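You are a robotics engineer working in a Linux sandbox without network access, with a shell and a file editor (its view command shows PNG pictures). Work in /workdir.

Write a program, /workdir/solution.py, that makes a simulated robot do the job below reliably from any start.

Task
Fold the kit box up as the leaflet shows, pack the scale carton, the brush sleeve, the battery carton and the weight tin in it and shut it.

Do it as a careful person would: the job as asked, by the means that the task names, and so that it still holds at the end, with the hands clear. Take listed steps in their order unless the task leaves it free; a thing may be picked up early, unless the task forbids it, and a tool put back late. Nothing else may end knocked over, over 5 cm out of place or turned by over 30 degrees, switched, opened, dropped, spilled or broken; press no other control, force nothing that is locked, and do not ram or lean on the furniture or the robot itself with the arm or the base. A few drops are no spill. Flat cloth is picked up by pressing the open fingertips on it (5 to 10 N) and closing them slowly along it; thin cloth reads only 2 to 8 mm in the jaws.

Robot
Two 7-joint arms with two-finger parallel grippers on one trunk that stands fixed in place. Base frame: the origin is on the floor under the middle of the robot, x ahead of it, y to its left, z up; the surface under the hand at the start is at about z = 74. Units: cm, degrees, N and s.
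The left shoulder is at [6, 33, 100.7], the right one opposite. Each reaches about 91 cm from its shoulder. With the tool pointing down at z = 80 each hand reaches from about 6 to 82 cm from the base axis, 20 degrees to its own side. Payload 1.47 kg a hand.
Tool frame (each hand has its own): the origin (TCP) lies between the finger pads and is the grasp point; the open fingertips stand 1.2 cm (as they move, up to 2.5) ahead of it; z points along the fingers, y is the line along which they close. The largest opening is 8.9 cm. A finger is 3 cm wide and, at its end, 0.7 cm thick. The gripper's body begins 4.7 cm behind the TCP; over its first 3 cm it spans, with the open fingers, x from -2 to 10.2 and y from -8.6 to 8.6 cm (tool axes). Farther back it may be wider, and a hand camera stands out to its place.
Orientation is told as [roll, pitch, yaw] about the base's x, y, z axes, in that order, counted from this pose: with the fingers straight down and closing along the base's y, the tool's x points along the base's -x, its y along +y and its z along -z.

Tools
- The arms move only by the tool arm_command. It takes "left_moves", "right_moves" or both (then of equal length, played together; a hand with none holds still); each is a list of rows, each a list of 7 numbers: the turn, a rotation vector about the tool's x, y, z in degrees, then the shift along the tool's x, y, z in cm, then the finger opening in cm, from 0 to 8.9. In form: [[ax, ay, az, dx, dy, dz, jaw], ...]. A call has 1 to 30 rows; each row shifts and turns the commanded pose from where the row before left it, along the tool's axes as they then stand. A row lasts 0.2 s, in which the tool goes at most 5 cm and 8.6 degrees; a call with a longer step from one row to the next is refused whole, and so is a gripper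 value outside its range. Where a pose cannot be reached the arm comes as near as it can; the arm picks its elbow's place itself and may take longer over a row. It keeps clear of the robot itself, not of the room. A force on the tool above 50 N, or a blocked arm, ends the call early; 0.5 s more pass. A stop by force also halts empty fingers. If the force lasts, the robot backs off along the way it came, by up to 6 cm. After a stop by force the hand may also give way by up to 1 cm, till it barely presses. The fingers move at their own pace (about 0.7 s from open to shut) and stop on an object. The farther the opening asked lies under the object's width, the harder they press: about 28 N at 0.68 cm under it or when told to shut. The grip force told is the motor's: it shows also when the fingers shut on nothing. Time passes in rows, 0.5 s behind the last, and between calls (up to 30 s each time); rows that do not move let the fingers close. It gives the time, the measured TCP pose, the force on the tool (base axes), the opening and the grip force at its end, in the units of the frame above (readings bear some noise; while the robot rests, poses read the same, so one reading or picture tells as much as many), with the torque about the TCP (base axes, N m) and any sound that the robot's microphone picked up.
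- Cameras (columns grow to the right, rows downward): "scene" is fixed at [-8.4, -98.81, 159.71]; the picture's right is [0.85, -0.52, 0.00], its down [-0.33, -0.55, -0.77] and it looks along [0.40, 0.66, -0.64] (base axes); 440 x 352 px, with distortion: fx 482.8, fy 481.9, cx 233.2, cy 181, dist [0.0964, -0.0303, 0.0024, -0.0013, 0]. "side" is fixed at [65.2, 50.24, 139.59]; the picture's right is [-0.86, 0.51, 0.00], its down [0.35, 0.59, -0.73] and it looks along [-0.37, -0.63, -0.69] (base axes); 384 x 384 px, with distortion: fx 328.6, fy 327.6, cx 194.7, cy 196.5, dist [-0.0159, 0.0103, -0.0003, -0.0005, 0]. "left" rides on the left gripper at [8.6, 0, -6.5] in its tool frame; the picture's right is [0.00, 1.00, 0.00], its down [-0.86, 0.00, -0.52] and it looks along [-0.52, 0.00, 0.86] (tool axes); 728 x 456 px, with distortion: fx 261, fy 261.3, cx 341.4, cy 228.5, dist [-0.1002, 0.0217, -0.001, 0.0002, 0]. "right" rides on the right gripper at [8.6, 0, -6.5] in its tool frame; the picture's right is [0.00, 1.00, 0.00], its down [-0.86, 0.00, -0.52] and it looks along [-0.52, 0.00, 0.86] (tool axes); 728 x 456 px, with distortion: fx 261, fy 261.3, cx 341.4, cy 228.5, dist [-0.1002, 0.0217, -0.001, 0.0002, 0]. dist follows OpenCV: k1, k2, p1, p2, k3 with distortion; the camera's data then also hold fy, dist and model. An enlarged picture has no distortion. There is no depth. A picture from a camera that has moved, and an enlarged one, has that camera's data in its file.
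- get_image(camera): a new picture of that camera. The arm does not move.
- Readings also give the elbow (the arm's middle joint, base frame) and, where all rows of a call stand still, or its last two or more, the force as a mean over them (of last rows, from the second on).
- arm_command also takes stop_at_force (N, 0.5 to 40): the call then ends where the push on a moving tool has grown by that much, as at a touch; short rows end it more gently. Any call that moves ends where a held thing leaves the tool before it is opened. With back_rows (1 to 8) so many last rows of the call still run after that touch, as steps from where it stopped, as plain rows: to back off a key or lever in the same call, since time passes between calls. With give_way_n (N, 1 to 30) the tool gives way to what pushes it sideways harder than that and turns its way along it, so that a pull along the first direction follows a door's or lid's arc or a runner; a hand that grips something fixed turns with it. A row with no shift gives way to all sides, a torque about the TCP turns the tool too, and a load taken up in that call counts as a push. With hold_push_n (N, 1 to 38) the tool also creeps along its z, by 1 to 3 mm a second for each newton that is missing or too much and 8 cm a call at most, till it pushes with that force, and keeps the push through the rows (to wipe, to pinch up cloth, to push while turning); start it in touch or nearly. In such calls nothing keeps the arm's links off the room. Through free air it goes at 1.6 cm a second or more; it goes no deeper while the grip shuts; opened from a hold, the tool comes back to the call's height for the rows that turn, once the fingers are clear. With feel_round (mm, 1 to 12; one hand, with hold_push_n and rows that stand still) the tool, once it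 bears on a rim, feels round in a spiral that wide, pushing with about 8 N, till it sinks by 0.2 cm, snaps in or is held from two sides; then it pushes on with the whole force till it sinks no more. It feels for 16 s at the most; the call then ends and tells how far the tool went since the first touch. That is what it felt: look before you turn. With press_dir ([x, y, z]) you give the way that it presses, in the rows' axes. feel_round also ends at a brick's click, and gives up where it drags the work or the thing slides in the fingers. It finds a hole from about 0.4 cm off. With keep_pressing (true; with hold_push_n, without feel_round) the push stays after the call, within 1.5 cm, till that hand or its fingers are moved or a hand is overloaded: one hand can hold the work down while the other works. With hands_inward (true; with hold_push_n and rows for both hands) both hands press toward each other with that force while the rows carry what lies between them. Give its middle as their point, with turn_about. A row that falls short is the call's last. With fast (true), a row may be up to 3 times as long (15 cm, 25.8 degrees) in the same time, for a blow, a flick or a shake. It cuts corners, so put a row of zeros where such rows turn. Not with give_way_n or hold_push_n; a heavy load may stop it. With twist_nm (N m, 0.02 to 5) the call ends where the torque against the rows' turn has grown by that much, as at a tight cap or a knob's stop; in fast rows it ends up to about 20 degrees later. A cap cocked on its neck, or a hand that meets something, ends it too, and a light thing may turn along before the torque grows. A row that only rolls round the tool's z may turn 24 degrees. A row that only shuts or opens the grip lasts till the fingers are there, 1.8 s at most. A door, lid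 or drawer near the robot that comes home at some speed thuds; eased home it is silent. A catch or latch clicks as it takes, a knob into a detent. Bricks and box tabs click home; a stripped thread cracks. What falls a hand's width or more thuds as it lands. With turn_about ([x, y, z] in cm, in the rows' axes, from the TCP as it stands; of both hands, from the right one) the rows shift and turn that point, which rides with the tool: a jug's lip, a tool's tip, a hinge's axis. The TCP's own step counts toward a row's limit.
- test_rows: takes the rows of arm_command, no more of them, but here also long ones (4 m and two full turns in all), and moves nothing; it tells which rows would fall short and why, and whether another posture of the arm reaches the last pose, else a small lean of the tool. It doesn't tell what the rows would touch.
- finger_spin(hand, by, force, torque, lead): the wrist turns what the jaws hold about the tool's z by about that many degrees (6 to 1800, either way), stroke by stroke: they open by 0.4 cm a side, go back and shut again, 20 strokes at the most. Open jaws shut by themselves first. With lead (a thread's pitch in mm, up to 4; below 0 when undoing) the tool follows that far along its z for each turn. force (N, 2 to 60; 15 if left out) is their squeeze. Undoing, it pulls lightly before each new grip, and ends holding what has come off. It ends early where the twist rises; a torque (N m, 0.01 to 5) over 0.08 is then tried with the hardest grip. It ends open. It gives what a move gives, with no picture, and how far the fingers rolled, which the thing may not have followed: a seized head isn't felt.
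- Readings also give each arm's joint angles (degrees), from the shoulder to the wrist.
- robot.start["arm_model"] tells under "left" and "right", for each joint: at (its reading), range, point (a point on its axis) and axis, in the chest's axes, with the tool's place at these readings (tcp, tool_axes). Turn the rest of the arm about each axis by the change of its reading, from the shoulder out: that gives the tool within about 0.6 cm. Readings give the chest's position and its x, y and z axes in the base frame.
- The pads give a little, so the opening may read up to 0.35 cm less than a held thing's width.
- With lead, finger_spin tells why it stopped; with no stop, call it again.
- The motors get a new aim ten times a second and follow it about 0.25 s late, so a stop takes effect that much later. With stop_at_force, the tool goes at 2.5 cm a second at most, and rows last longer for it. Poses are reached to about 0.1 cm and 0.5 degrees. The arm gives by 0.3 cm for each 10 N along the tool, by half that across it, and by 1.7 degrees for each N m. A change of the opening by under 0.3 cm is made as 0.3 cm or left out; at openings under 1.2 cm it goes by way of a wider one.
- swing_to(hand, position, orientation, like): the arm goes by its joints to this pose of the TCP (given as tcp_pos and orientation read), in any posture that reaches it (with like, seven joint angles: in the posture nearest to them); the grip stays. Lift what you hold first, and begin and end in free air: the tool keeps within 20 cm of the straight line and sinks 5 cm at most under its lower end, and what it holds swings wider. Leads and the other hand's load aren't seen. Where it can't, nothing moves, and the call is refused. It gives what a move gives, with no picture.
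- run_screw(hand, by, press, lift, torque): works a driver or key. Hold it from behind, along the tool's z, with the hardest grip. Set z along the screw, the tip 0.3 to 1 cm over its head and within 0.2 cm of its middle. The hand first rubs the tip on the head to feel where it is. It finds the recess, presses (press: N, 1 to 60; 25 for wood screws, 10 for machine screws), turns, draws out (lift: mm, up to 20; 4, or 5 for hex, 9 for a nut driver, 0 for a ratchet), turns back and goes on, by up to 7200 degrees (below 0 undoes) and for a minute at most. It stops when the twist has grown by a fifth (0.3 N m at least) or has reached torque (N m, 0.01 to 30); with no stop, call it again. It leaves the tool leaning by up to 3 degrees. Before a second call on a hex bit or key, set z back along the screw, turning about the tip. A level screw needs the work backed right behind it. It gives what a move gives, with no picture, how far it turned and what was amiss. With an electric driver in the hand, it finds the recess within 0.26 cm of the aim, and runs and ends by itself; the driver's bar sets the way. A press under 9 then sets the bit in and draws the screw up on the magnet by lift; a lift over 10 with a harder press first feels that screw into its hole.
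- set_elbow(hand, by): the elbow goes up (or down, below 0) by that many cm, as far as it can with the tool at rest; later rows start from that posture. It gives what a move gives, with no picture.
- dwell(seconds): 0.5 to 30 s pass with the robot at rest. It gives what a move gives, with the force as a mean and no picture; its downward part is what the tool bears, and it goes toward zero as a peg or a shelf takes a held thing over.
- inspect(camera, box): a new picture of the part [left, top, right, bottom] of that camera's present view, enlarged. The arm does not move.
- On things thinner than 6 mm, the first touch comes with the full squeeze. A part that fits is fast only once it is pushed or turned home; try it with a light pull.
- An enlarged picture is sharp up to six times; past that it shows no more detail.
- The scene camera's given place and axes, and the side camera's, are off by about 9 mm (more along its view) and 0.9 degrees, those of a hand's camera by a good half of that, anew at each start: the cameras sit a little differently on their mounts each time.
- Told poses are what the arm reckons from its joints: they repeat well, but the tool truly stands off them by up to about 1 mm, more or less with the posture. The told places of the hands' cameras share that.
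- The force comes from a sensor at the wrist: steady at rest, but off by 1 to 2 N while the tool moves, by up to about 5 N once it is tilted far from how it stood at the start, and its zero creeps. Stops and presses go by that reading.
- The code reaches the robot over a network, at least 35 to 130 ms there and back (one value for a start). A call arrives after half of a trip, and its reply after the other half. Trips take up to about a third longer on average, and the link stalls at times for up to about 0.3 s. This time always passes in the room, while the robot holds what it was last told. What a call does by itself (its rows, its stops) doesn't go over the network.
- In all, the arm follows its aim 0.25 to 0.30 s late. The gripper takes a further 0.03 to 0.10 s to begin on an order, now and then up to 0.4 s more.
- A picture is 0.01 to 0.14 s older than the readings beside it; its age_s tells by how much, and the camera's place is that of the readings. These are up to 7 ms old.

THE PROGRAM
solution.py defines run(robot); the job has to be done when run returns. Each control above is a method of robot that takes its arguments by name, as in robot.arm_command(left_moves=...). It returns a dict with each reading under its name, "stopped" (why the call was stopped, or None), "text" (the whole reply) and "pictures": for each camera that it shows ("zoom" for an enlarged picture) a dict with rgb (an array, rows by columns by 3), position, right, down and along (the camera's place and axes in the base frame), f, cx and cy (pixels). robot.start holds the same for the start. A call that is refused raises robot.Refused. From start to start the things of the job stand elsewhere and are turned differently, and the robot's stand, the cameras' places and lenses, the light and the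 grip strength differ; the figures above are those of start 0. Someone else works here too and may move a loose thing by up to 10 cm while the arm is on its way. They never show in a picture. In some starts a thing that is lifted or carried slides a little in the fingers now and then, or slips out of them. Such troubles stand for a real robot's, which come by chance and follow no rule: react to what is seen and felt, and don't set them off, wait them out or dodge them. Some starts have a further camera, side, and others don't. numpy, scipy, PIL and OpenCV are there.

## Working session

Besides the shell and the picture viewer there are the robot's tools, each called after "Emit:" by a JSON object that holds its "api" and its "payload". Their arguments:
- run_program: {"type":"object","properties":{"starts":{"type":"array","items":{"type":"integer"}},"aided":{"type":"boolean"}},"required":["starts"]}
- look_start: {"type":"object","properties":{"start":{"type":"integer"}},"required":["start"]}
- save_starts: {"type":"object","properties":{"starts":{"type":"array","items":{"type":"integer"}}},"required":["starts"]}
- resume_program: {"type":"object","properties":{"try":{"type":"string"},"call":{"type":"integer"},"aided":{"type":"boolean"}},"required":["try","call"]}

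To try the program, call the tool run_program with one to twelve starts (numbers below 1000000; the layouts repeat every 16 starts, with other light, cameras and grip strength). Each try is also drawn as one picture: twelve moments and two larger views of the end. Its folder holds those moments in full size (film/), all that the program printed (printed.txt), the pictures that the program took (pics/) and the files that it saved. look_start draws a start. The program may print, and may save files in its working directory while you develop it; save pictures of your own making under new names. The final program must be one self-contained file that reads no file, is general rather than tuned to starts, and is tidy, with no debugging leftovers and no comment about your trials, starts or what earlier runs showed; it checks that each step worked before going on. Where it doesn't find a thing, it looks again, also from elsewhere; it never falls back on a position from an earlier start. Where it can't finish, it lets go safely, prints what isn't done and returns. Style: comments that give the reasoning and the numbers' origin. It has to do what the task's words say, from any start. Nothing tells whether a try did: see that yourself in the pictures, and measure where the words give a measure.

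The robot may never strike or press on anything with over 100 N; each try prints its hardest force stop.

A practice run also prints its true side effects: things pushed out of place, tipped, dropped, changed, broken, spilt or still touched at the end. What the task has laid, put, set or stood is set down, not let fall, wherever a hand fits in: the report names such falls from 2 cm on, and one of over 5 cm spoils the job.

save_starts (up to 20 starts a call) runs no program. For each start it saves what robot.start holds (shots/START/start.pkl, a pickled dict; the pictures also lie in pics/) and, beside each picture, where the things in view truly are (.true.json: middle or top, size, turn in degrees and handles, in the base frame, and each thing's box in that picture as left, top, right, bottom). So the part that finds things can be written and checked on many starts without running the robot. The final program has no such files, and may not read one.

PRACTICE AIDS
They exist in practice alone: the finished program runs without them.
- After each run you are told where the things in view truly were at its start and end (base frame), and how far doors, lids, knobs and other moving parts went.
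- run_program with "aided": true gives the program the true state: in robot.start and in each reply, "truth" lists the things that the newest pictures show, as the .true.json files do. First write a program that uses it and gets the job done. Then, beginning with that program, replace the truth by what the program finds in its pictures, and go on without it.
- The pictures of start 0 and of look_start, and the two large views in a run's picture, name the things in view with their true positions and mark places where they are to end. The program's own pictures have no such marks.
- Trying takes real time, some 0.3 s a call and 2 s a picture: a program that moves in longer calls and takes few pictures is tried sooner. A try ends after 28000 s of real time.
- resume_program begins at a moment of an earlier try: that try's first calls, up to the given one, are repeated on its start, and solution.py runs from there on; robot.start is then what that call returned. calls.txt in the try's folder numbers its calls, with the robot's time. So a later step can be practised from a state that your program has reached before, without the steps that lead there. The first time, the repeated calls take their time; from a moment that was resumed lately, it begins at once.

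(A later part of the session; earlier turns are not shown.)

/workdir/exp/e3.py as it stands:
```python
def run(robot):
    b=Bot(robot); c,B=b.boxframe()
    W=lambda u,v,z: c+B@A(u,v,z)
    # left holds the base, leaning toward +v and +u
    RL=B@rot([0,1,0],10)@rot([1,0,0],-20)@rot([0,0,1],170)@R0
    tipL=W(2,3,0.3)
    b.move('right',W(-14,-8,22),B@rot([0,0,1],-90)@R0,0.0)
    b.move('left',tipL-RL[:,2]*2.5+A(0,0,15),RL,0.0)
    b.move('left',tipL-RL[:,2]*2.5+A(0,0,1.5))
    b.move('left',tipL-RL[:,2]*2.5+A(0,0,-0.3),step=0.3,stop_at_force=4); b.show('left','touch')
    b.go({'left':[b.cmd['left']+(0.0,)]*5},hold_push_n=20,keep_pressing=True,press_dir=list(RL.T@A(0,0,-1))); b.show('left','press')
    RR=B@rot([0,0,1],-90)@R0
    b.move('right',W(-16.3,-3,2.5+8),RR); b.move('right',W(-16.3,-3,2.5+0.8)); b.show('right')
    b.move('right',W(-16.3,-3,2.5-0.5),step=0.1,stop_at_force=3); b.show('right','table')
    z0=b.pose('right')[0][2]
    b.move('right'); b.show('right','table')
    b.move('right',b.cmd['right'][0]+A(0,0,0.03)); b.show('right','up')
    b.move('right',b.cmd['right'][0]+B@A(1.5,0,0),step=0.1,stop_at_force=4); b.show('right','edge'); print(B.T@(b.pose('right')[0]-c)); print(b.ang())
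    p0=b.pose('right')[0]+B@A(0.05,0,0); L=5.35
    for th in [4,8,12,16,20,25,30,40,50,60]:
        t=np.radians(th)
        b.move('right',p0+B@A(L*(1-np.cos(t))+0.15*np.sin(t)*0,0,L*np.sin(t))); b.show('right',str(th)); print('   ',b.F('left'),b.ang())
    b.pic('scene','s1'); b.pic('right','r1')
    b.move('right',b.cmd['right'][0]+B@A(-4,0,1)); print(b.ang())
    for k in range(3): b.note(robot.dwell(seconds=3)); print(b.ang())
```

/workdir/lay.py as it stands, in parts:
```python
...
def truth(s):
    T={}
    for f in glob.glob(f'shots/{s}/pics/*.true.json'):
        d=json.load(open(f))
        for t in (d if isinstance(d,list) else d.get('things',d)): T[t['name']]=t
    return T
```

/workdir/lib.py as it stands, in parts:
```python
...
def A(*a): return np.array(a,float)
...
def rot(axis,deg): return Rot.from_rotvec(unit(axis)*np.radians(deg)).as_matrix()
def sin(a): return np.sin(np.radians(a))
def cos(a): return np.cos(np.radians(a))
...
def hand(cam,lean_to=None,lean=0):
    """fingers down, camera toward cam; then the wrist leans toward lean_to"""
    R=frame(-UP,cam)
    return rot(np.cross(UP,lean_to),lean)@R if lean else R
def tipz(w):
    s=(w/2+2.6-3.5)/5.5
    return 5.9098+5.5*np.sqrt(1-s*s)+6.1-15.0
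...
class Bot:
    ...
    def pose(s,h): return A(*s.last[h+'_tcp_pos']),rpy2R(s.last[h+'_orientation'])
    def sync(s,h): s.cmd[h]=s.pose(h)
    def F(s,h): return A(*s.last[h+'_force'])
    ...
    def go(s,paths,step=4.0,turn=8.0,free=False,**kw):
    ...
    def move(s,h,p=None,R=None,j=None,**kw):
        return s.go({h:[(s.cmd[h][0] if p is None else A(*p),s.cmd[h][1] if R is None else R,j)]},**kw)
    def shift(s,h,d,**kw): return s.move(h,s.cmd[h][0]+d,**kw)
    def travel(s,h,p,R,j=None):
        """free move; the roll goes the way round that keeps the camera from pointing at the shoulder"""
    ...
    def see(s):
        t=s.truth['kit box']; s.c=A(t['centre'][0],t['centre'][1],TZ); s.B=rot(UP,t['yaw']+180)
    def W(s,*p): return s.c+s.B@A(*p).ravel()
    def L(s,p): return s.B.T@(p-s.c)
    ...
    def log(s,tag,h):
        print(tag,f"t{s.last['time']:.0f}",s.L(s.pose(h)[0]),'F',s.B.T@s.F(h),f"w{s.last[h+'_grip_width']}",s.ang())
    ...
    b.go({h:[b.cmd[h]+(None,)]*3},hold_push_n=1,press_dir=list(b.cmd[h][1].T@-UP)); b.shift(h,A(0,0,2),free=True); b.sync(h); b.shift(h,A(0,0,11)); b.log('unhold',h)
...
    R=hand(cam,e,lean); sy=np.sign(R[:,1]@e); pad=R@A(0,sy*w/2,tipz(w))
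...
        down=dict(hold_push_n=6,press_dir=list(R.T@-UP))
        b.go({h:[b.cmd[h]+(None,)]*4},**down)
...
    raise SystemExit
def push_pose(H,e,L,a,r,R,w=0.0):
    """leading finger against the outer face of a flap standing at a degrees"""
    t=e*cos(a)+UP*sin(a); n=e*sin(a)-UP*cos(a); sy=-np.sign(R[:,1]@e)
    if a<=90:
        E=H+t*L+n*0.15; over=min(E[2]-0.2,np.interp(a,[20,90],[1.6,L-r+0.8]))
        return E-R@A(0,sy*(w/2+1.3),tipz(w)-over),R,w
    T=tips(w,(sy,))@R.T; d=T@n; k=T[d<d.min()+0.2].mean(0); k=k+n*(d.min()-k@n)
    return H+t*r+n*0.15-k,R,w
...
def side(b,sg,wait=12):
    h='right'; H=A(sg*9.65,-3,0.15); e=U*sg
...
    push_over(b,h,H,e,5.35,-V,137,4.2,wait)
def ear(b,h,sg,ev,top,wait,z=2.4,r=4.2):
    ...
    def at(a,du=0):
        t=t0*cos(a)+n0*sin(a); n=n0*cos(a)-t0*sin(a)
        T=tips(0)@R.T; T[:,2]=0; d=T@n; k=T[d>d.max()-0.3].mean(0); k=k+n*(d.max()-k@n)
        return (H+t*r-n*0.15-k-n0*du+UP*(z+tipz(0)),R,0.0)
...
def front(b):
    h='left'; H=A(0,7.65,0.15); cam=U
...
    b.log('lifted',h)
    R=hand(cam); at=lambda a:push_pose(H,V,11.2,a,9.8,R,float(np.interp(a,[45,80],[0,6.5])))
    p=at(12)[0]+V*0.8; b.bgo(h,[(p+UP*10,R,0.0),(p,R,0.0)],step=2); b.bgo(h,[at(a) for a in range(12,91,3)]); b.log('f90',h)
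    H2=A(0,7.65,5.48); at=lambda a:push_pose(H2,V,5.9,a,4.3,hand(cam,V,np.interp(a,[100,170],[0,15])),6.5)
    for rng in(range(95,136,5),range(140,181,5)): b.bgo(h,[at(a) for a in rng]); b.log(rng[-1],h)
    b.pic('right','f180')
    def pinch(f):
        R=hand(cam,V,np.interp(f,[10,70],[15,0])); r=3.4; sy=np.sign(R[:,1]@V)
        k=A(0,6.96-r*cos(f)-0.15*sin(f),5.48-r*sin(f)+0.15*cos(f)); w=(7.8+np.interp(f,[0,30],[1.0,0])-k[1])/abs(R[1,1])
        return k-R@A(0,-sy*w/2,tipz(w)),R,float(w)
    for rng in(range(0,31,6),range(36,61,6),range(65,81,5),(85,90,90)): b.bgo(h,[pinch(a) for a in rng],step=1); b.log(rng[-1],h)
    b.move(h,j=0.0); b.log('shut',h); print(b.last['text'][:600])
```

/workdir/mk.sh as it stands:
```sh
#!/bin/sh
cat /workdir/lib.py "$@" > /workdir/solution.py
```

Emit:
{"api": "resume_program", "payload": {"try": "031_start7", "call": 99, "aided": true}}

```text
start 7: the program ran to its end; ended at 332 s after 45 calls; force stops 0; side effects: kit is still touched; picture: runs/032_start7/film.png
truly, at the start (base frame, cm): kit box middle [46.5, -15.5, 74.1], turned -179.0 degrees; scale carton middle [54.6, 13.2, 75.9], turned -90.0 degrees; kit box inside top [46.5, -15.7, 74.3], turned -179.0 degrees; brush sleeve middle [46.6, 13.2, 75.7], turned -90.0 degrees; battery carton middle [40.6, 14.1, 75.7], turned -90.0 degrees; weight tin middle [34.1, 12.1, 75.8], turned -90.0 degrees; kit box right side middle [34.2, -15.7, 74.1], turned to 0.0 degrees (shut 90.0, open 0.0); kit box back wall middle [46.7, -25.9, 74.1], turned to -0.0 degrees (shut 90.0, open 0.0); kit box front wall middle [46.4, -5.2, 74.1], turned to -0.0 degrees (shut 90.0, open 0.0); kit box right back ear middle [34.4, -26.0, 74.1], turned to 0.0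 degrees (shut 90.0, open 0.0); kit box right front ear middle [34.1, -5.5, 74.1], turned to -0.0 degrees (shut 90.0, open 0.0); kit box wall top middle [46.3, -2.2, 74.1], turned to -0.0 degrees (shut 90.0, open 0.0); kit box left side middle [58.9, -15.4, 74.1], turned to 0.0 degrees (shut 90.0, open 0.0); kit box inner wall middle [46.3, 0.7, 74.1], turned to -0.0 degrees (shut 90.0, open 0.0); kit box left back ear middle [59.0, -25.6, 74.1], turned to 0.0 degrees (shut 90.0, open 0.0); kit box lid middle [46.8, -35.7, 74.1], turned to 0.0 degrees (shut 90.0, open 0.0)
truly, at the end (base frame, cm): kit box middle [44.8, -18.8, 74.1], turned -178.0 degrees; scale carton middle [54.6, 13.2, 75.9], turned -90.0 degrees; kit box inside top [44.8, -19.0, 74.3], turned -178.0 degrees; brush sleeve middle [46.6, 13.2, 75.7], turned -90.0 degrees; battery carton middle [40.6, 14.1, 75.7], turned -90.0 degrees; weight tin middle [34.1, 12.1, 75.8], turned -90.0 degrees; kit box back wall middle [45.1, -29.1, 74.1], turned to 0.0 degrees (shut 90.0, open 0.0); kit box right back ear middle [37.7, -26.7, 77.3], turned to 83.5 degrees (shut 90.0, open 0.0); kit box inner wall middle [44.1, -2.6, 75.1], turned to 0.1 degrees (shut 90.0, open 0.0); kit box left back ear middle [52.4, -26.2, 77.4], turned to 83.0 degrees (shut 90.0, open 0.0); kit box wall top middle [44.3, -5.5, 74.6], turned to 6.8 degrees (shut 90.0, open 0.0); kit box front wall middle [44.4, -8.5, 74.3], turned to 3.8 degrees (shut 90.0, open 0.0); kit box right side middle [34.6, -19.2, 76.8], turned to 78.7 degrees (shut 90.0, open 0.0); kit box left side middle [55.0, -18.4, 76.7], turned to 76.9 degrees (shut 90.0, open 0.0); kit box right front ear middle [37.2, -11.4, 77.3], turned to 82.6 degrees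 (shut 90.0, open 0.0); kit box left front ear middle [51.9, -10.9, 77.4], turned to 83.4 degrees (shut 90.0, open 0.0)
truly, parts that move: kit box right side turns from 90 (shut) to 0 (open) degrees: 0 at the start, 0 to 78.7 on the way, 78.7 at the end; kit box back wall turns from 90 (shut) to 0 (open) degrees: -0 at the start, -0 to -0 on the way, 0 at the end; kit box front wall turns from 90 (shut) to 0 (open) degrees: -0 at the start, -0 to 21.8 on the way, 3.8 at the end; kit box right back ear turns from 90 (shut) to 0 (open) degrees: 0 at the start, 0 to 83.7 on the way, 83.5 at the end; kit box right front ear turns from 90 (shut) to 0 (open) degrees: -0 at the start, -0 to 82.8 on the way, 82.6 at the end; kit box wall top turns from 90 (shut) to 0 (open) degrees: -0 at the start, -0 to 21.4 on the way, 6.8 at the end; kit box left side turns from 90 (shut) to 0 (open) degrees: 0 at the start, 0 to 76.9 on the way, 76.9 at the end; kit box inner wall turns from 90 (shut) to 0 (open) degrees: -0 at the start, -1.6 to 14.5 on the way, 0.1 at the end
13 [18.55 -0.01] [11.22  1.  ] [0.1, -0.0, -0.0]
13 [18.48  0.22] [12.43 -0.2 ] [0.3, 1.2, 1.2]
13 [18.41  0.78] [12.18  0.4 ] [0.7, 3.9, 3.8]
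13 [18.27  1.42] [11.69  0.7 ] [1.5, 6.6, 6.4]
13 [18.05  2.08] [11.19  1.6 ] [2.5, 9.2, 8.9]
13 [17.76  2.95] [10.31  1.6 ] [5.0, 11.6, 11.1]
13 [17.35  3.83] [9.51 2.  ] [7.6, 14.2, 13.5]
13 [16.8   4.81] [7.88 2.  ] [10.5, 19.2, 14.5]
13 [15.32  5.84] [ 0.1 -0.5] [0.1, 5.3, -1.6]
8 [18.64 -0.02] [6.55 0.6 ] [0.1, 5.3, -1.5]
8 [18.57  0.4 ] [7.78 0.1 ] [0.1, 7.7, 0.3]
8 [18.5   0.87] [7.79 0.3 ] [0.2, 10.5, 2.4]
8 [18.36  1.56] [7.48 0.6 ] [2.2, 12.4, 3.9]
8 [18.18  2.18] [6.36 0.2 ] [3.3, 15.1, 5.9]
8 [17.91  2.98] [5.55 0.3 ] [6.5, 16.7, 7.0]
8 [17.54  3.78] [5.35 0.3 ] [8.9, 19.1, 8.8]
8 [17.03  4.84] [ 3.76 -0.2 ] [14.3, 20.4, 9.6]
8 [16.37  5.82] [ 3.38 -0.3 ] [19.7, 21.4, 10.3]
5 [18.64  0.05] [ 3.93 -0.2 ] [0.7, 5.2, -0.4]
5 [18.6   0.39] [ 4.54 -0.3 ] [2.5, 5.6, -0.4]
5 [18.52  0.86] [ 5.1 -0.1] [3.9, 7.2, 0.0]
5 [18.43  1.57] [ 4.26 -0.2 ] [6.1, 8.9, 1.3]
5 [18.29  2.09] [ 3.25 -0.1 ] [7.9, 10.1, 2.2]
5 [18.02  2.94] [ 3.36 -0.6 ] [10.8, 12.2, 3.7]
5 [17.68  3.75] [ 3.13 -0.8 ] [13.7, 14.3, 5.1]
5 [17.24  4.82] [ 1.21 -1.2 ] [17.9, 15.9, 6.2]
5 [16.76  5.83] [ 1.61 -1.7 ] [21.8, 16.8, 6.9]
```

```bash
cd /workdir
python3 - <<'E'
s=open('lib.py').read()
a=s.index('def lift('); c=s.index('def push_pose')
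s=s[:a]+'''def lift(b,h,H,e,L,cam,force=12,w=4.0,lean=6,top=55):
    R=hand(cam,e,lean); sy=np.sign(R[:,1]@e); pad=R@A(0,sy*w/2,tipz(w))
    for k in range(4):
        E=H*A(1,1,0)+e*L; p=E+e*0.6-pad
        b.travel(h,b.W(p+UP*8),b.B@R,w); b.move(h,b.W(p+UP*0.35)); zero=b.F(h)
        down=dict(hold_push_n=6,press_dir=list(R.T@-UP))
        b.go({h:[b.cmd[h]+(None,)]*4},**down)
        b.shift(h,b.B@-e*(0.7+force/16),step=0.12,**down); f0=b.B.T@b.F(h)
        kw=dict(hold_push_n=force,press_dir=list(R.T@-e)); arc=lambda a:b.B@(e*cos(a)+UP*sin(a))*L
        for a0,a1,n in((0,22,int(L*3)),(22,top,int(L*2.5))):
            p=b.cmd[h][0]-arc(a0); b.go({h:[(p+arc(a),b.cmd[h][1],None) for a in np.linspace(a0,a1,min(n,30))]},**kw)
            b.log(f'lift{k} {a1} {f0[:2]@e[:2]:.1f}',h); ok=np.linalg.norm(b.F(h)-zero)>1.3
            if not ok: break
        p=b.L(b.cmd[h][0]); b.move(h,b.W(p+e*((E+e*0.6-pad-p)@e)),step=1.5); b.shift(h,UP*3); b.sync(h); b.see()
        if ok: return
    raise SystemExit
'''+s[c:]
s=s.replace("""    for k in range(3):
        if lift(b,h,H+e*5.35,e,-V,4.0): break
    else: raise SystemExit
""","    lift(b,h,H,e,5.35,-V)\n")
s=s.replace("""    for k in range(3):
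        if lift(b,h,A(0,18.87,0),V,cam,8.0): break
    else: raise SystemExit
""","    lift(b,h,H,V,11.22,cam,6.5)\n")
s=s.replace("p=at(10)[0]+V*0.8;","p=at(12)[0]+V*0.8;").replace("for a in range(10,91,3)","for a in range(12,91,3)")
open('lib.py','w').write(s)
E
cat > exp/e10.py <<'E'
def run(robot):
    b=Bot(robot); b.jaw={'left':0.0,'right':0.0}
    front(b)
E
./mk.sh exp/e10.py
```

```text
(no output)
```

Emit:
{"api": "resume_program", "payload": {"try": "031_start7", "call": 99, "aided": true}}

```text
start 7: the program ran to its end; ended at 356 s after 36 calls; force stops 0; side effects: kit is still touched; picture: runs/033_start7/film.png
truly, at the start (base frame, cm): kit box middle [46.5, -15.5, 74.1], turned -179.0 degrees; scale carton middle [54.6, 13.2, 75.9], turned -90.0 degrees; kit box inside top [46.5, -15.7, 74.3], turned -179.0 degrees; brush sleeve middle [46.6, 13.2, 75.7], turned -90.0 degrees; battery carton middle [40.6, 14.1, 75.7], turned -90.0 degrees; weight tin middle [34.1, 12.1, 75.8], turned -90.0 degrees; kit box right side middle [34.2, -15.7, 74.1], turned to 0.0 degrees (shut 90.0, open 0.0); kit box back wall middle [46.7, -25.9, 74.1], turned to -0.0 degrees (shut 90.0, open 0.0); kit box front wall middle [46.4, -5.2, 74.1], turned to -0.0 degrees (shut 90.0, open 0.0); kit box right back ear middle [34.4, -26.0, 74.1], turned to 0.0 degrees (shut 90.0, open 0.0); kit box right front ear middle [34.1, -5.5, 74.1], turned to -0.0 degrees (shut 90.0, open 0.0); kit box wall top middle [46.3, -2.2, 74.1], turned to -0.0 degrees (shut 90.0, open 0.0); kit box left side middle [58.9, -15.4, 74.1], turned to 0.0 degrees (shut 90.0, open 0.0); kit box inner wall middle [46.3, 0.7, 74.1], turned to -0.0 degrees (shut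 90.0, open 0.0); kit box left back ear middle [59.0, -25.6, 74.1], turned to 0.0 degrees (shut 90.0, open 0.0); kit box lid middle [46.8, -35.7, 74.1], turned to 0.0 degrees (shut 90.0, open 0.0)
truly, at the end (base frame, cm): kit box middle [44.7, -18.7, 74.1], turned -178.0 degrees; scale carton middle [54.6, 13.2, 75.9], turned -90.0 degrees; kit box inside top [44.7, -18.9, 74.3], turned -178.0 degrees; brush sleeve middle [46.6, 13.2, 75.7], turned -90.0 degrees; battery carton middle [40.6, 14.1, 75.7], turned -90.0 degrees; weight tin middle [34.1, 12.1, 75.8], turned -90.0 degrees; kit box back wall middle [45.1, -29.1, 74.2], turned to 0.1 degrees (shut 90.0, open 0.0); kit box right back ear middle [37.7, -26.7, 77.3], turned to 83.5 degrees (shut 90.0, open 0.0); kit box left back ear middle [52.4, -26.1, 77.4], turned to 83.0 degrees (shut 90.0, open 0.0); kit box right side middle [34.6, -19.2, 76.8], turned to 78.7 degrees (shut 90.0, open 0.0); kit box left side middle [55.0, -18.3, 76.7], turned to 76.9 degrees (shut 90.0, open 0.0); kit box inner wall middle [44.1, -2.5, 74.2], turned to -0.1 degrees (shut 90.0, open 0.0); kit box right front ear middle [37.1, -11.3, 77.3], turned to 82.6 degrees (shut 90.0, open 0.0); kit box lid middle [45.5, -38.9, 74.2], turned to -0.1 degrees (shut 90.0, open 0.0); kit box wall top middle [44.2, -5.4, 74.2], turned to -0.3 degrees (shut 90.0, open 0.0); kit box left front ear middle [51.8, -10.8, 77.4], turned to 83.4 degrees (shut 90.0, open 0.0)
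truly, parts that move: kit box right side turns from 90 (shut) to 0 (open) degrees: 0 at the start, 0 to 78.7 on the way, 78.7 at the end; kit box back wall turns from 90 (shut) to 0 (open) degrees: -0 at the start, -0 to 0.1 on the way, 0.1 at the end; kit box front wall turns from 90 (shut) to 0 (open) degrees: -0 at the start, -0 to 12.3 on the way, 0.8 at the end; kit box right back ear turns from 90 (shut) to 0 (open) degrees: 0 at the start, 0 to 83.6 on the way, 83.5 at the end; kit box right front ear turns from 90 (shut) to 0 (open) degrees: -0 at the start, -0 to 82.6 on the way, 82.6 at the end; kit box wall top turns from 90 (shut) to 0 (open) degrees: -0 at the start, -0.4 to 9.7 on the way, -0.3 at the end; kit box left side turns from 90 (shut) to 0 (open) degrees: 0 at the start, 0 to 76.9 on the way, 76.9 at the end; kit box inner wall turns from 90 (shut) to 0 (open) degrees: -0 at the start, -0.3 to 8.8 on the way, -0.1 at the end
lift0 22 4.9 t276 [ 0.11 16.04  6.4 ] F [0.1 5.6 0.1] w4.12 box [44.7, -18.6, 74.1] -178 t0 | fw=12 iw=9 lbe=83 lfe=83 ls=77 rbe=84 rfe=83 rs=79 wt=10
lift0 55 4.9 t282 [-0.05  5.85 11.52] F [-0.09  0.2  -0.3 ] w4.0 box [44.7, -18.6, 74.1] -178 t0 | iw=9 lbe=83 lfe=83 ls=77 rbe=84 rfe=83 rs=79
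lift1 22 6.5 t299 [ 0.06 16.04  6.39] F [-0.31  5.31 -0.3 ] w4.08 box [44.7, -18.7, 74.1] -178 t0 | fw=12 iw=8 lbe=83 lfe=83 ls=77 rbe=84 rfe=83 rs=79 wt=9
lift1 55 6.5 t306 [ 0.02  5.61 11.59] F [-0.09  0.3  -0.4 ] w4.0 box [44.7, -18.7, 74.1] -178 t0 | iw=8 lbe=83 lfe=83 ls=77 rbe=84 rfe=83 rs=79
lift2 22 6.2 t323 [ 0.11 16.04  6.37] F [0.41 5.89 0.1 ] w4.12 box [44.7, -18.7, 74.1] -178 t0 | fw=11 iw=9 lbe=83 lfe=83 ls=77 rbe=84 rfe=83 rs=79 wt=10
lift2 55 6.2 t329 [-0.01  6.27 11.47] F [-0.19  0.21 -0.4 ] w4.0 box [44.7, -18.7, 74.1] -178 t0 | iw=9 lbe=83 lfe=83 ls=77 rbe=84 rfe=83 rs=79
lift3 22 6.6 t346 [ 0.11 16.02  6.44] F [0.67 4.98 0.2 ] w4.08 box [44.7, -18.7, 74.1] -178 t0 | fw=12 iw=9 lbe=83 lfe=83 ls=77 rbe=84 rfe=83 rs=79 wt=10
lift3 55 6.6 t352 [-0.05  6.02 11.57] F [ 0.01  0.3  -0.2 ] w4.0 box [44.7, -18.7, 74.1] -178 t0 | iw=9 lbe=83 lfe=83 ls=77 rbe=84 rfe=83 rs=79
```

```bash
cd /workdir && cat > exp/e10.py <<'E'
def run(robot):
    b=Bot(robot); h='left'; b.jaw={'left':0.0,'right':0.0}
    e=V; E=A(0,18.87,0); L=11.22
    for face,force,co in(('pad',7,0),('back',7,0),('pad',7,1.3)):
        w=4.0 if face=='pad' else 0.0
        b.see(); R=hand(U,e,6 if w else -2); sy=np.sign(R[:,1]@e); t=A(0,sy*w/2 if w else -sy*0.6,tipz(w)); pad=R@t; p=E+e*0.6-pad
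        b.travel(h,b.W(p+UP*8),b.B@R,w); b.move(h,b.W(p+UP*0.35))
        down=dict(hold_push_n=6,press_dir=list(R.T@-UP))
        b.go({h:[b.cmd[h]+(None,)]*4},**down); b.shift(h,b.B@-e*1.2,step=0.12,**down)
        arc=lambda a:b.B@(e*cos(a)+UP*sin(a))*L; a0=0
        for a1,n in ((2,4),(10,10),(19,10),(22,4),(24,4),(26,4),(28,4),(30,4),(33,4),(36,4),(40,5)):
            P,Rc=b.cmd[h]; p=P+Rc@t-arc(a0); path=[]
            for a in np.linspace(a0,a1,n+1)[1:]:
                Rn=rot(b.B@U,co*(a-a0))@Rc; path.append((p+arc(a)-Rn@t,Rn,None))
            b.go({h:path},hold_push_n=force,press_dir=list(Rc.T@b.B@-e)); a0=a1
            f,wt,iw=[b.truth['kit box '+n]['now'] for n in('front wall','wall top','inner wall')]; T=f+wt+iw
            corner=A(7.65+5.33*cos(f)+0.69*cos(f+wt)+5.2*cos(T)+0.15*sin(T),0.15+5.33*sin(f)+0.69*sin(f+wt)+5.2*sin(T)-0.15*cos(T))
            P,Rc=b.pose(h); wn=b.last[h+'_grip_width']; tip=b.L(P+Rc@A(0,sy*wn/2 if w else -sy*0.6,tipz(wn)))[1:]
            print(face,co,a1,'corner-tip',corner-tip,(b.B.T@b.F(h))[1:],f,wt,iw)
            if abs(T)<8 and a1>10: break
        b.shift(h,b.B@e*4); b.sync(h)
E
./mk.sh exp/e10.py
```

```text
(no output)
```

Emit:
{"api": "resume_program", "payload": {"try": "031_start7", "call": 99, "aided": true}}

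```text
start 7: the program ran to its end; ended at 320 s after 36 calls; force stops 0; side effects: kit is still touched; kit inner is still touched; picture: runs/034_start7/film.png
truly, at the start (base frame, cm): kit box middle [46.5, -15.5, 74.1], turned -179.0 degrees; scale carton middle [54.6, 13.2, 75.9], turned -90.0 degrees; kit box inside top [46.5, -15.7, 74.3], turned -179.0 degrees; brush sleeve middle [46.6, 13.2, 75.7], turned -90.0 degrees; battery carton middle [40.6, 14.1, 75.7], turned -90.0 degrees; weight tin middle [34.1, 12.1, 75.8], turned -90.0 degrees; kit box right side middle [34.2, -15.7, 74.1], turned to 0.0 degrees (shut 90.0, open 0.0); kit box back wall middle [46.7, -25.9, 74.1], turned to -0.0 degrees (shut 90.0, open 0.0); kit box front wall middle [46.4, -5.2, 74.1], turned to -0.0 degrees (shut 90.0, open 0.0); kit box right back ear middle [34.4, -26.0, 74.1], turned to 0.0 degrees (shut 90.0, open 0.0); kit box right front ear middle [34.1, -5.5, 74.1], turned to -0.0 degrees (shut 90.0, open 0.0); kit box wall top middle [46.3, -2.2, 74.1], turned to -0.0 degrees (shut 90.0, open 0.0); kit box left side middle [58.9, -15.4, 74.1], turned to 0.0 degrees (shut 90.0, open 0.0); kit box inner wall middle [46.3, 0.7, 74.1], turned to -0.0 degrees (shut 90.0, open 0.0); kit box left back ear middle [59.0, -25.6, 74.1], turned to 0.0 degrees (shut 90.0, open 0.0); kit box lid middle [46.8, -35.7, 74.1], turned to 0.0 degrees (shut 90.0, open 0.0)
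truly, at the end (base frame, cm): kit box middle [44.7, -18.8, 74.1], turned -178.0 degrees; scale carton middle [54.6, 13.2, 75.9], turned -90.0 degrees; kit box inside top [44.7, -18.9, 74.3], turned -178.0 degrees; brush sleeve middle [46.6, 13.2, 75.7], turned -90.0 degrees; battery carton middle [40.6, 14.1, 75.7], turned -90.0 degrees; weight tin middle [34.1, 12.1, 75.8], turned -90.0 degrees; kit box inner wall middle [44.1, -2.5, 74.8], turned to 1.8 degrees (shut 90.0, open 0.0); kit box wall top middle [44.2, -5.5, 74.5], turned to 1.7 degrees (shut 90.0, open 0.0); kit box back wall middle [45.1, -29.1, 74.2], turned to 0.0 degrees (shut 90.0, open 0.0); kit box front wall middle [44.3, -8.4, 74.3], turned to 3.0 degrees (shut 90.0, open 0.0); kit box right back ear middle [37.7, -26.7, 77.3], turned to 83.5 degrees (shut 90.0, open 0.0); kit box left back ear middle [52.4, -26.2, 77.4], turned to 83.0 degrees (shut 90.0, open 0.0); kit box right side middle [34.6, -19.1, 76.8], turned to 78.7 degrees (shut 90.0, open 0.0); kit box left front ear middle [51.8, -10.8, 77.4], turned to 83.4 degrees (shut 90.0, open 0.0); kit box right front ear middle [37.1, -11.3, 77.3], turned to 82.6 degrees (shut 90.0, open 0.0); kit box left side middle [55.0, -18.4, 76.7], turned to 76.9 degrees (shut 90.0, open 0.0)
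truly, parts that move: kit box right side turns from 90 (shut) to 0 (open) degrees: 0 at the start, 0 to 78.7 on the way, 78.7 at the end; kit box back wall turns from 90 (shut) to 0 (open) degrees: -0 at the start, -0 to -0 on the way, 0 at the end; kit box front wall turns from 90 (shut) to 0 (open) degrees: -0 at the start, -0 to 16.1 on the way, 3 at the end; kit box right back ear turns from 90 (shut) to 0 (open) degrees: 0 at the start, 0 to 83.6 on the way, 83.5 at the end; kit box right front ear turns from 90 (shut) to 0 (open) degrees: -0 at the start, -0 to 82.6 on the way, 82.6 at the end; kit box wall top turns from 90 (shut) to 0 (open) degrees: -0 at the start, -0.7 to 13.9 on the way, 1.7 at the end; kit box left side turns from 90 (shut) to 0 (open) degrees: 0 at the start, 0 to 76.9 on the way, 76.9 at the end; kit box inner wall turns from 90 (shut) to 0 (open) degrees: -0 at the start, -0.7 to 12.8 on the way, 1.8 at the end
pad 0 2 corner-tip [ 0.11 -0.01] [5.75 0.5 ] 0.0 -0.0 -0.0
pad 0 10 corner-tip [0.18 0.04] [6.48 0.1 ] 4.4 3.8 3.4
pad 0 19 corner-tip [0.24 0.1 ] [6.  0.4] 9.8 8.2 7.4
pad 0 22 corner-tip [0.26 0.09] [ 5.38 -0.1 ] 11.7 9.2 8.3
pad 0 24 corner-tip [0.27 0.13] [6.5 0.7] 12.8 10.5 9.6
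pad 0 26 corner-tip [0.29 0.11] [6.41 0.6 ] 13.5 12.1 11.1
pad 0 28 corner-tip [0.38 0.01] [5.38 0.4 ] 14.6 12.8 11.8
pad 0 30 corner-tip [ 2.48 -5.32] [ 0.31 -0.3 ] 0.9 -0.7 -0.7
back 0 2 corner-tip [0.07 0.11] [ 4.66 -0.5 ] 0.8 -0.6 -0.7
back 0 10 corner-tip [0.14 0.17] [7.16 0.1 ] 4.6 4.3 3.9
back 0 19 corner-tip [0.17 0.19] [ 5.67 -0.2 ] 10.0 8.3 7.5
back 0 22 corner-tip [0.18 0.22] [5.89 0.1 ] 11.6 10.0 9.1
back 0 24 corner-tip [0.18 0.22] [6.19 0.5 ] 12.7 11.1 10.1
back 0 26 corner-tip [0.2  0.24] [6.09 0.6 ] 13.8 12.1 11.0
back 0 28 corner-tip [0.26 0.15] [5.09 0.3 ] 14.7 13.1 12.0
back 0 30 corner-tip [0.34 0.11] [6.01 1.  ] 16.1 13.9 12.8
back 0 33 corner-tip [ 2.66 -5.69] [-0.19 -0.6 ] 1.6 -0.7 -0.4
pad 1.3 2 corner-tip [0.11 0.19] [6.25 0.1 ] 0.2 0.9 1.4
STOP stopped in row 8 (left hand): the held thing left the tool; the commanded pose is now the measured one
stop t320 [ 0.19 16.58  3.24] F [ 0.46  1.69 -0.7 ] w4.04 box [44.7, -18.8, 74.1] -178 t0 | fw=3 iw=2 lbe=83 lfe=83 ls=77 rbe=84 rfe=83 rs=79 wt=2
```

```bash
cd /workdir
python3 - <<'E'
s=open('lib.py').read()
a=s.index('def lift('); c=s.index('def push_pose')
s=s[:a]+'''def stroke(b,h,E,e,L,cam,force,angles,w=4.0,lean=6):
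    R=hand(cam,e,lean); sy=np.sign(R[:,1]@e); pad=R@A(0,sy*w/2,tipz(w)); p0=E+e*0.6-pad
    b.travel(h,b.W(p0+UP*6),b.B@R,w); b.move(h,b.W(p0+UP*0.35)); zero=b.F(h)
    down=dict(hold_push_n=6,press_dir=list(R.T@-UP),free=True)
    b.go({h:[b.cmd[h]+(None,)]*4},**down)
    b.shift(h,b.B@-e*(0.7+force/16),step=0.12,**down); f0=b.B.T@b.F(h)
    kw=dict(hold_push_n=force,press_dir=list(R.T@-e),free=True); arc=lambda a:b.B@(e*cos(a)+UP*sin(a))*L
    n=0
    for a0,a1 in zip([0]+angles,angles):
        p=b.cmd[h][0]-arc(a0); r=b.go({h:[(p+arc(a),b.cmd[h][1],None) for a in np.linspace(a0,a1,min(int(L*(a1-a0)/8),30))]},**kw)
        b.log(f'stroke {force} {a1} {f0[:2]@e[:2]:.1f} {r["stopped"]}',h)
        if np.linalg.norm(b.F(h)-zero)<1.3: break
        n+=1
    p=b.L(b.cmd[h][0]); b.move(h,b.W(p+e*((p0-p)@e)),step=0.7,free=True); b.shift(h,UP*1,free=True); b.sync(h); b.see()
    return n
def lift(b,h,H,e,L,cam,L1=None):
    E=H*A(1,1,0)+e*L
    for k in range(4):
        if stroke(b,h,E,e,L1 or L,cam,13,[25,40])<1: continue
        if stroke(b,h,E,e,L,cam,6,[40])==1: return
    raise SystemExit
'''+s[c:]
s=s.replace("lift(b,h,H,V,11.22,cam,6.5)","lift(b,h,H,V,11.22,cam,5.9)")
open('lib.py','w').write(s)
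E
cat > exp/e10.py <<'E'
def run(robot):
    b=Bot(robot); b.jaw={'left':0.0,'right':0.0}
    front(b)
E
./mk.sh exp/e10.py
```

```text
(no output)
```

Emit:
{"api": "resume_program", "payload": {"try": "031_start7", "call": 99, "aided": true}}

```text
start 7: the program ran to its end; ended at 317 s after 27 calls; force stops 0; side effects: kit is still touched; picture: runs/035_start7/film.png
truly, at the start (base frame, cm): kit box middle [46.5, -15.5, 74.1], turned -179.0 degrees; scale carton middle [54.6, 13.2, 75.9], turned -90.0 degrees; kit box inside top [46.5, -15.7, 74.3], turned -179.0 degrees; brush sleeve middle [46.6, 13.2, 75.7], turned -90.0 degrees; battery carton middle [40.6, 14.1, 75.7], turned -90.0 degrees; weight tin middle [34.1, 12.1, 75.8], turned -90.0 degrees; kit box right side middle [34.2, -15.7, 74.1], turned to 0.0 degrees (shut 90.0, open 0.0); kit box back wall middle [46.7, -25.9, 74.1], turned to -0.0 degrees (shut 90.0, open 0.0); kit box front wall middle [46.4, -5.2, 74.1], turned to -0.0 degrees (shut 90.0, open 0.0); kit box right back ear middle [34.4, -26.0, 74.1], turned to 0.0 degrees (shut 90.0, open 0.0); kit box right front ear middle [34.1, -5.5, 74.1], turned to -0.0 degrees (shut 90.0, open 0.0); kit box wall top middle [46.3, -2.2, 74.1], turned to -0.0 degrees (shut 90.0, open 0.0); kit box left side middle [58.9, -15.4, 74.1], turned to 0.0 degrees (shut 90.0, open 0.0); kit box inner wall middle [46.3, 0.7, 74.1], turned to -0.0 degrees (shut 90.0, open 0.0); kit box left back ear middle [59.0, -25.6, 74.1], turned to 0.0 degrees (shut 90.0, open 0.0); kit box lid middle [46.8, -35.7, 74.1], turned to 0.0 degrees (shut 90.0, open 0.0)
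truly, at the end (base frame, cm): kit box middle [44.7, -18.7, 74.1], turned -178.0 degrees; scale carton middle [54.6, 13.2, 75.9], turned -90.0 degrees; kit box inside top [44.7, -18.9, 74.3], turned -178.0 degrees; brush sleeve middle [46.6, 13.2, 75.7], turned -90.0 degrees; battery carton middle [40.6, 14.1, 75.7], turned -90.0 degrees; weight tin middle [34.1, 12.1, 75.8], turned -90.0 degrees; kit box front wall middle [44.4, -8.4, 74.5], turned to 7.6 degrees (shut 90.0, open 0.0); kit box back wall middle [45.1, -29.0, 74.1], turned to 0.0 degrees (shut 90.0, open 0.0); kit box wall top middle [44.3, -5.5, 74.9], turned to 5.6 degrees (shut 90.0, open 0.0); kit box left front ear middle [51.9, -10.8, 77.4], turned to 83.4 degrees (shut 90.0, open 0.0); kit box right back ear middle [37.7, -26.6, 77.3], turned to 83.5 degrees (shut 90.0, open 0.0); kit box right front ear middle [37.2, -11.3, 77.3], turned to 82.6 degrees (shut 90.0, open 0.0); kit box left back ear middle [52.4, -26.1, 77.4], turned to 83.0 degrees (shut 90.0, open 0.0); kit box inner wall middle [44.2, -2.6, 75.6], turned to -0.3 degrees (shut 90.0, open 0.0); kit box right side middle [34.6, -19.1, 76.8], turned to 78.7 degrees (shut 90.0, open 0.0); kit box left side middle [55.0, -18.4, 76.7], turned to 76.9 degrees (shut 90.0, open 0.0)
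truly, parts that move: kit box right side turns from 90 (shut) to 0 (open) degrees: 0 at the start, 0 to 78.7 on the way, 78.7 at the end; kit box back wall turns from 90 (shut) to 0 (open) degrees: -0 at the start, -0 to -0 on the way, 0 at the end; kit box front wall turns from 90 (shut) to 0 (open) degrees: -0 at the start, -0 to 28.2 on the way, 7.6 at the end; kit box right back ear turns from 90 (shut) to 0 (open) degrees: 0 at the start, 0 to 83.6 on the way, 83.5 at the end; kit box right front ear turns from 90 (shut) to 0 (open) degrees: -0 at the start, -0 to 82.6 on the way, 82.6 at the end; kit box wall top turns from 90 (shut) to 0 (open) degrees: -0 at the start, -0 to 23.1 on the way, 5.6 at the end; kit box left side turns from 90 (shut) to 0 (open) degrees: 0 at the start, 0 to 76.9 on the way, 76.9 at the end; kit box inner wall turns from 90 (shut) to 0 (open) degrees: -0 at the start, -0.4 to 14.9 on the way, -0.3 at the end
stroke 13 25 10.9 None t274 [ 0.11 16.32  4.77] F [-0.78 12.03  1.8 ] w4.24 box [44.7, -18.7, 74.1] -178 t0 | iw=11 lbe=83 lfe=83 ls=77 rbe=84 rfe=83 rs=79 wt=11
stroke 13 40 10.9 None t277 [ 0.15 15.43  6.25] F [ 0.06 10.4   3.2 ] w4.2 box [44.7, -18.7, 74.1] -178 t0 | fw=2 iw=15 lbe=83 lfe=83 ls=77 rbe=84 rfe=83 rs=79 wt=23
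stroke 6 40 5.1 None t293 [ 0.13 13.88  9.46] F [ 0.99  2.47 -0.7 ] w4.04 box [44.7, -18.7, 74.1] -178 t0 | fw=28 iw=10 lbe=83 lfe=83 ls=77 rbe=84 rfe=83 rs=79 wt=19
lifted t296 [-0.   17.64 10.56] F [-0.19  0.21 -0.4 ] w4.0 box [44.7, -18.7, 74.1] -178 t0 | fw=7 lbe=83 lfe=83 ls=77 rbe=84 rfe=83 rs=79 wt=6
f90 t304 [ 0.04 12.28 11.15] F [-0.  -0.1 -0.6] w6.53 box [44.7, -18.7, 74.1] -178 t0 | fw=8 lbe=83 lfe=83 ls=77 rbe=84 rfe=83 rs=79 wt=6
135 t307 [ 0.04  8.78 10.06] F [ 0.1 -0.  -0.3] w6.53 box [44.7, -18.7, 74.1] -178 t0 | fw=8 lbe=83 lfe=83 ls=77 rbe=84 rfe=83 rs=79 wt=6
180 t309 [0.05 7.17 6.66] F [ 0.   0.1 -0.3] w6.53 box [44.7, -18.7, 74.1] -178 t0 | fw=8 lbe=83 lfe=83 ls=77 rbe=84 rfe=83 rs=79 wt=6
30 t311 [0.03 6.32 5.93] F [-0.09  0.2  -0.4 ] w3.93 box [44.7, -18.7, 74.1] -178 t0 | fw=8 lbe=83 lfe=83 ls=77 rbe=84 rfe=83 rs=79 wt=6
60 t313 [0.06 6.58 5.  ] F [-0.1 -0.1 -0.6] w2.72 box [44.7, -18.7, 74.1] -178 t0 | fw=8 lbe=83 lfe=83 ls=77 rbe=84 rfe=83 rs=79 wt=6
80 t314 [0.1  6.95 4.63] F [-0.3   0.01 -0.6 ] w1.52 box [44.7, -18.7, 74.1] -178 t0 | fw=8 lbe=83 lfe=83 ls=77 rbe=84 rfe=83 rs=79 wt=6
90 t316 [0.02 7.22 4.59] F [ 0.09 -0.2  -0.5 ] w1.0 box [44.7, -18.7, 74.1] -178 t0 | fw=8 lbe=83 lfe=83 ls=77 rbe=84 rfe=83 rs=79 wt=6
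shut t317 [0.04 7.22 4.54] F [-0.1  0.  -0.4] w0.0 box [44.7, -18.7, 74.1] -178 t0 | fw=8 lbe=83 lfe=83 ls=77 rbe=84 rfe=83 rs=79 wt=6
time: 316.8
left_tcp_pos: [44.49, -11.48, 78.54]
left_orientation: [-0.3, -0.1, -177.7]
left_force: [-0.1, 0.0, -0.4]
left_mean force: [-0.1, 0.0, -0.43]
left_wrist_torque: [-0.01, -0.03, 0.01]
left_grip_width: 0.0
left_gripper_force: 20.4
left_joint angles: [66.4, 37.6, -20.3, 97.8, 16.4, 47.8, 41.1]
left_elbow: [16.39, 13.79, 120.9]
right_tcp_pos: [44.71, -24.01, 76.43]
right_orientation: [-30.7, 0.9, -177.7]
right_force: [-2.0, -1.5, 35.1]
right_mean force: [-1.96, -1.46, 35.03]
right_still pressing with: 35
right_wrist_torque: [0.45, 0.19, -0.04]
right_grip_width: 0.0
right_gripper_force:
```

```bash
cd /workdir && python3 - <<'E'
s=open('lib.py').read()
s=s.replace("if stroke(b,h,E,e,L,cam,6,[40])==1: return","if stroke(b,h,E,e,L,cam,5,[35,62])==2: return")
s=s.replace("over=min(E[2]-0.2,np.interp(a,[20,90],[1.6,L-r+0.8]))\n        return E-","over=min(E[2]-0.2,np.interp(a,[40,90],[2.4,L-r+0.8]))\n        return E-e*np.interp(a,[15,30,60,90],[0,0.3,0.3,0])-")
s=s.replace("b.log('shut',h); print(b.last['text'][:600])","b.log('shut',h)")
open('lib.py','w').write(s)
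E
./mk.sh exp/e10.py
```

```text
(no output)
```

Emit:
{"api": "resume_program", "payload": {"try": "031_start7", "call": 99, "aided": true}}

```text
start 7: the program ran to its end; ended at 324 s after 27 calls; force stops 0; side effects: kit is still touched; kit front is still touched; kit inner is still touched; picture: runs/036_start7/film.png
truly, at the start (base frame, cm): kit box middle [46.5, -15.5, 74.1], turned -179.0 degrees; scale carton middle [54.6, 13.2, 75.9], turned -90.0 degrees; kit box inside top [46.5, -15.7, 74.3], turned -179.0 degrees; brush sleeve middle [46.6, 13.2, 75.7], turned -90.0 degrees; battery carton middle [40.6, 14.1, 75.7], turned -90.0 degrees; weight tin middle [34.1, 12.1, 75.8], turned -90.0 degrees; kit box right side middle [34.2, -15.7, 74.1], turned to 0.0 degrees (shut 90.0, open 0.0); kit box back wall middle [46.7, -25.9, 74.1], turned to -0.0 degrees (shut 90.0, open 0.0); kit box front wall middle [46.4, -5.2, 74.1], turned to -0.0 degrees (shut 90.0, open 0.0); kit box right back ear middle [34.4, -26.0, 74.1], turned to 0.0 degrees (shut 90.0, open 0.0); kit box right front ear middle [34.1, -5.5, 74.1], turned to -0.0 degrees (shut 90.0, open 0.0); kit box wall top middle [46.3, -2.2, 74.1], turned to -0.0 degrees (shut 90.0, open 0.0); kit box left side middle [58.9, -15.4, 74.1], turned to 0.0 degrees (shut 90.0, open 0.0); kit box inner wall middle [46.3, 0.7, 74.1], turned to -0.0 degrees (shut 90.0, open 0.0); kit box left back ear middle [59.0, -25.6, 74.1], turned to 0.0 degrees (shut 90.0, open 0.0); kit box lid middle [46.8, -35.7, 74.1], turned to 0.0 degrees (shut 90.0, open 0.0)
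truly, at the end (base frame, cm): kit box middle [44.7, -18.7, 74.1], turned -178.0 degrees; scale carton middle [54.6, 13.2, 75.9], turned -90.0 degrees; kit box inside top [44.7, -18.9, 74.3], turned -178.0 degrees; brush sleeve middle [46.6, 13.2, 75.7], turned -90.0 degrees; battery carton middle [40.6, 14.1, 75.7], turned -90.0 degrees; weight tin middle [34.1, 12.1, 75.8], turned -90.0 degrees; kit box wall top middle [44.5, -11.9, 79.6], turned to 57.0 degrees (shut 90.0, open 0.0); kit box inner wall middle [44.6, -14.7, 80.5], turned to 10.4 degrees (shut 90.0, open 0.0); kit box front wall middle [44.5, -11.3, 76.8], turned to 95.3 degrees (shut 90.0, open 0.0); kit box back wall middle [45.1, -29.0, 74.1], turned to 0.0 degrees (shut 90.0, open 0.0); kit box right back ear middle [37.6, -26.6, 77.4], turned to 83.5 degrees (shut 90.0, open 0.0); kit box left front ear middle [52.5, -12.7, 77.4], turned to 122.8 degrees (shut 90.0, open 0.0); kit box left back ear middle [52.6, -26.1, 77.5], turned to 83.0 degrees (shut 90.0, open 0.0); kit box right front ear middle [36.8, -13.1, 77.3], turned to 119.8 degrees (shut 90.0, open 0.0); kit box right side middle [34.5, -19.1, 76.7], turned to 76.6 degrees (shut 90.0, open 0.0); kit box left side middle [55.1, -18.4, 76.7], turned to 74.4 degrees (shut 90.0, open 0.0)
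truly, parts that move: kit box right side turns from 90 (shut) to 0 (open) degrees: 0 at the start, 0 to 78.7 on the way, 76.6 at the end; kit box back wall turns from 90 (shut) to 0 (open) degrees: -0 at the start, -0 to -0 on the way, 0 at the end; kit box front wall turns from 90 (shut) to 0 (open) degrees: -0 at the start, -0 to 97.4 on the way, 95.3 at the end; kit box right back ear turns from 90 (shut) to 0 (open) degrees: 0 at the start, 0 to 83.6 on the way, 83.5 at the end; kit box right front ear turns from 90 (shut) to 0 (open) degrees: -0 at the start, -0 to 137.2 on the way, 119.8 at the end; kit box wall top turns from 90 (shut) to 0 (open) degrees: -0 at the start, -0 to 57.1 on the way, 57 at the end; kit box left side turns from 90 (shut) to 0 (open) degrees: 0 at the start, 0 to 78.6 on the way, 74.4 at the end; kit box inner wall turns from 90 (shut) to 0 (open) degrees: -0 at the start, -0 to 15.9 on the way, 10.4 at the end
stroke 13 25 12.1 None t274 [ 0.17 16.31  4.83] F [ 0.4  11.49  1.7 ] w4.24 box [44.7, -18.7, 74.1] -178 t0 | fw=2 iw=10 lbe=83 lfe=83 ls=77 rbe=84 rfe=83 rs=79 wt=10
stroke 13 40 12.1 None t277 [ 0.2  15.42  6.19] F [-0.14 10.41  3.2 ] w4.2 box [44.7, -18.7, 74.1] -178 t0 | iw=16 lbe=83 lfe=83 ls=77 rbe=84 rfe=83 rs=79 wt=24
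stroke 5 35 4.3 None t293 [ 0.06 14.45  8.69] F [ 0.2   2.79 -0.6 ] w4.04 box [44.7, -18.7, 74.1] -178 t0 | fw=24 iw=10 lbe=83 lfe=83 ls=77 rbe=84 rfe=83 rs=79 wt=18
stroke 5 62 4.3 None t300 [ 0.06 10.1  12.19] F [-0.04  1.8   0.1 ] w4.04 box [44.7, -18.7, 74.1] -178 t0 | fw=54 iw=10 lbe=83 lfe=83 ls=77 rbe=84 rfe=83 rs=79 wt=17
lifted t304 [ 0.02 17.74 13.23] F [-0.09  0.2  -0.4 ] w4.0 box [44.7, -18.7, 74.1] -178 t0 | fw=22 iw=2 lbe=83 lfe=83 ls=77 rbe=84 rfe=83 rs=79 wt=7
f90 t312 [-0.   12.32 11.11] F [-0.45  1.52 -0.3 ] w6.44 box [44.7, -18.7, 74.1] -178 t0 | fw=81 iw=8 lbe=83 lfe=87 ls=77 rbe=84 rfe=87 rs=78 wt=15
135 t314 [-0.    8.85 10.05] F [0.58 2.28 0.9 ] w6.53 box [44.7, -18.7, 74.1] -178 t0 | fw=94 iw=12 lbe=83 lfe=106 ls=77 rbe=84 rfe=108 rs=78 wt=21
180 t317 [0.06 6.92 7.18] F [0.51 0.38 6.2 ] w6.76 box [44.7, -18.7, 74.1] -178 t0 | fw=93 iw=14 lbe=83 lfe=106 ls=77 rbe=84 rfe=106 rs=78 wt=45
30 t319 [0.23 6.43 6.35] F [0.01 5.9  8.8 ] w4.36 box [44.7, -18.7, 74.1] -178 t0 | fw=94 iw=10 lbe=83 lfe=111 ls=79 rbe=84 rfe=111 rs=79 wt=44
60 t320 [0.29 6.48 5.99] F [-0.75  4.43 14.6 ] w3.2 box [44.7, -18.7, 74.1] -178 t0 | fw=97 iw=12 lbe=83 lfe=124 ls=74 rbe=84 rfe=137 rs=78 wt=52
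80 t322 [0.29 6.48 5.95] F [-2.12  2.28 18.5 ] w3.12 box [44.7, -18.7, 74.1] -178 t0 | fw=97 iw=12 lbe=83 lfe=126 ls=74 rbe=84 rfe=137 rs=77 wt=53
STOP stopped in row 3 (left hand): the held thing left the tool; the commanded pose is now the measured one
stop t324 [0.28 6.61 5.97] F [-0.85  1.33  1.5 ] w3.12 box [44.7, -18.7, 74.1] -178 t0 | fw=95 iw=10 lbe=83 lfe=123 ls=74 rbe=84 rfe=120 rs=77 wt=57
```

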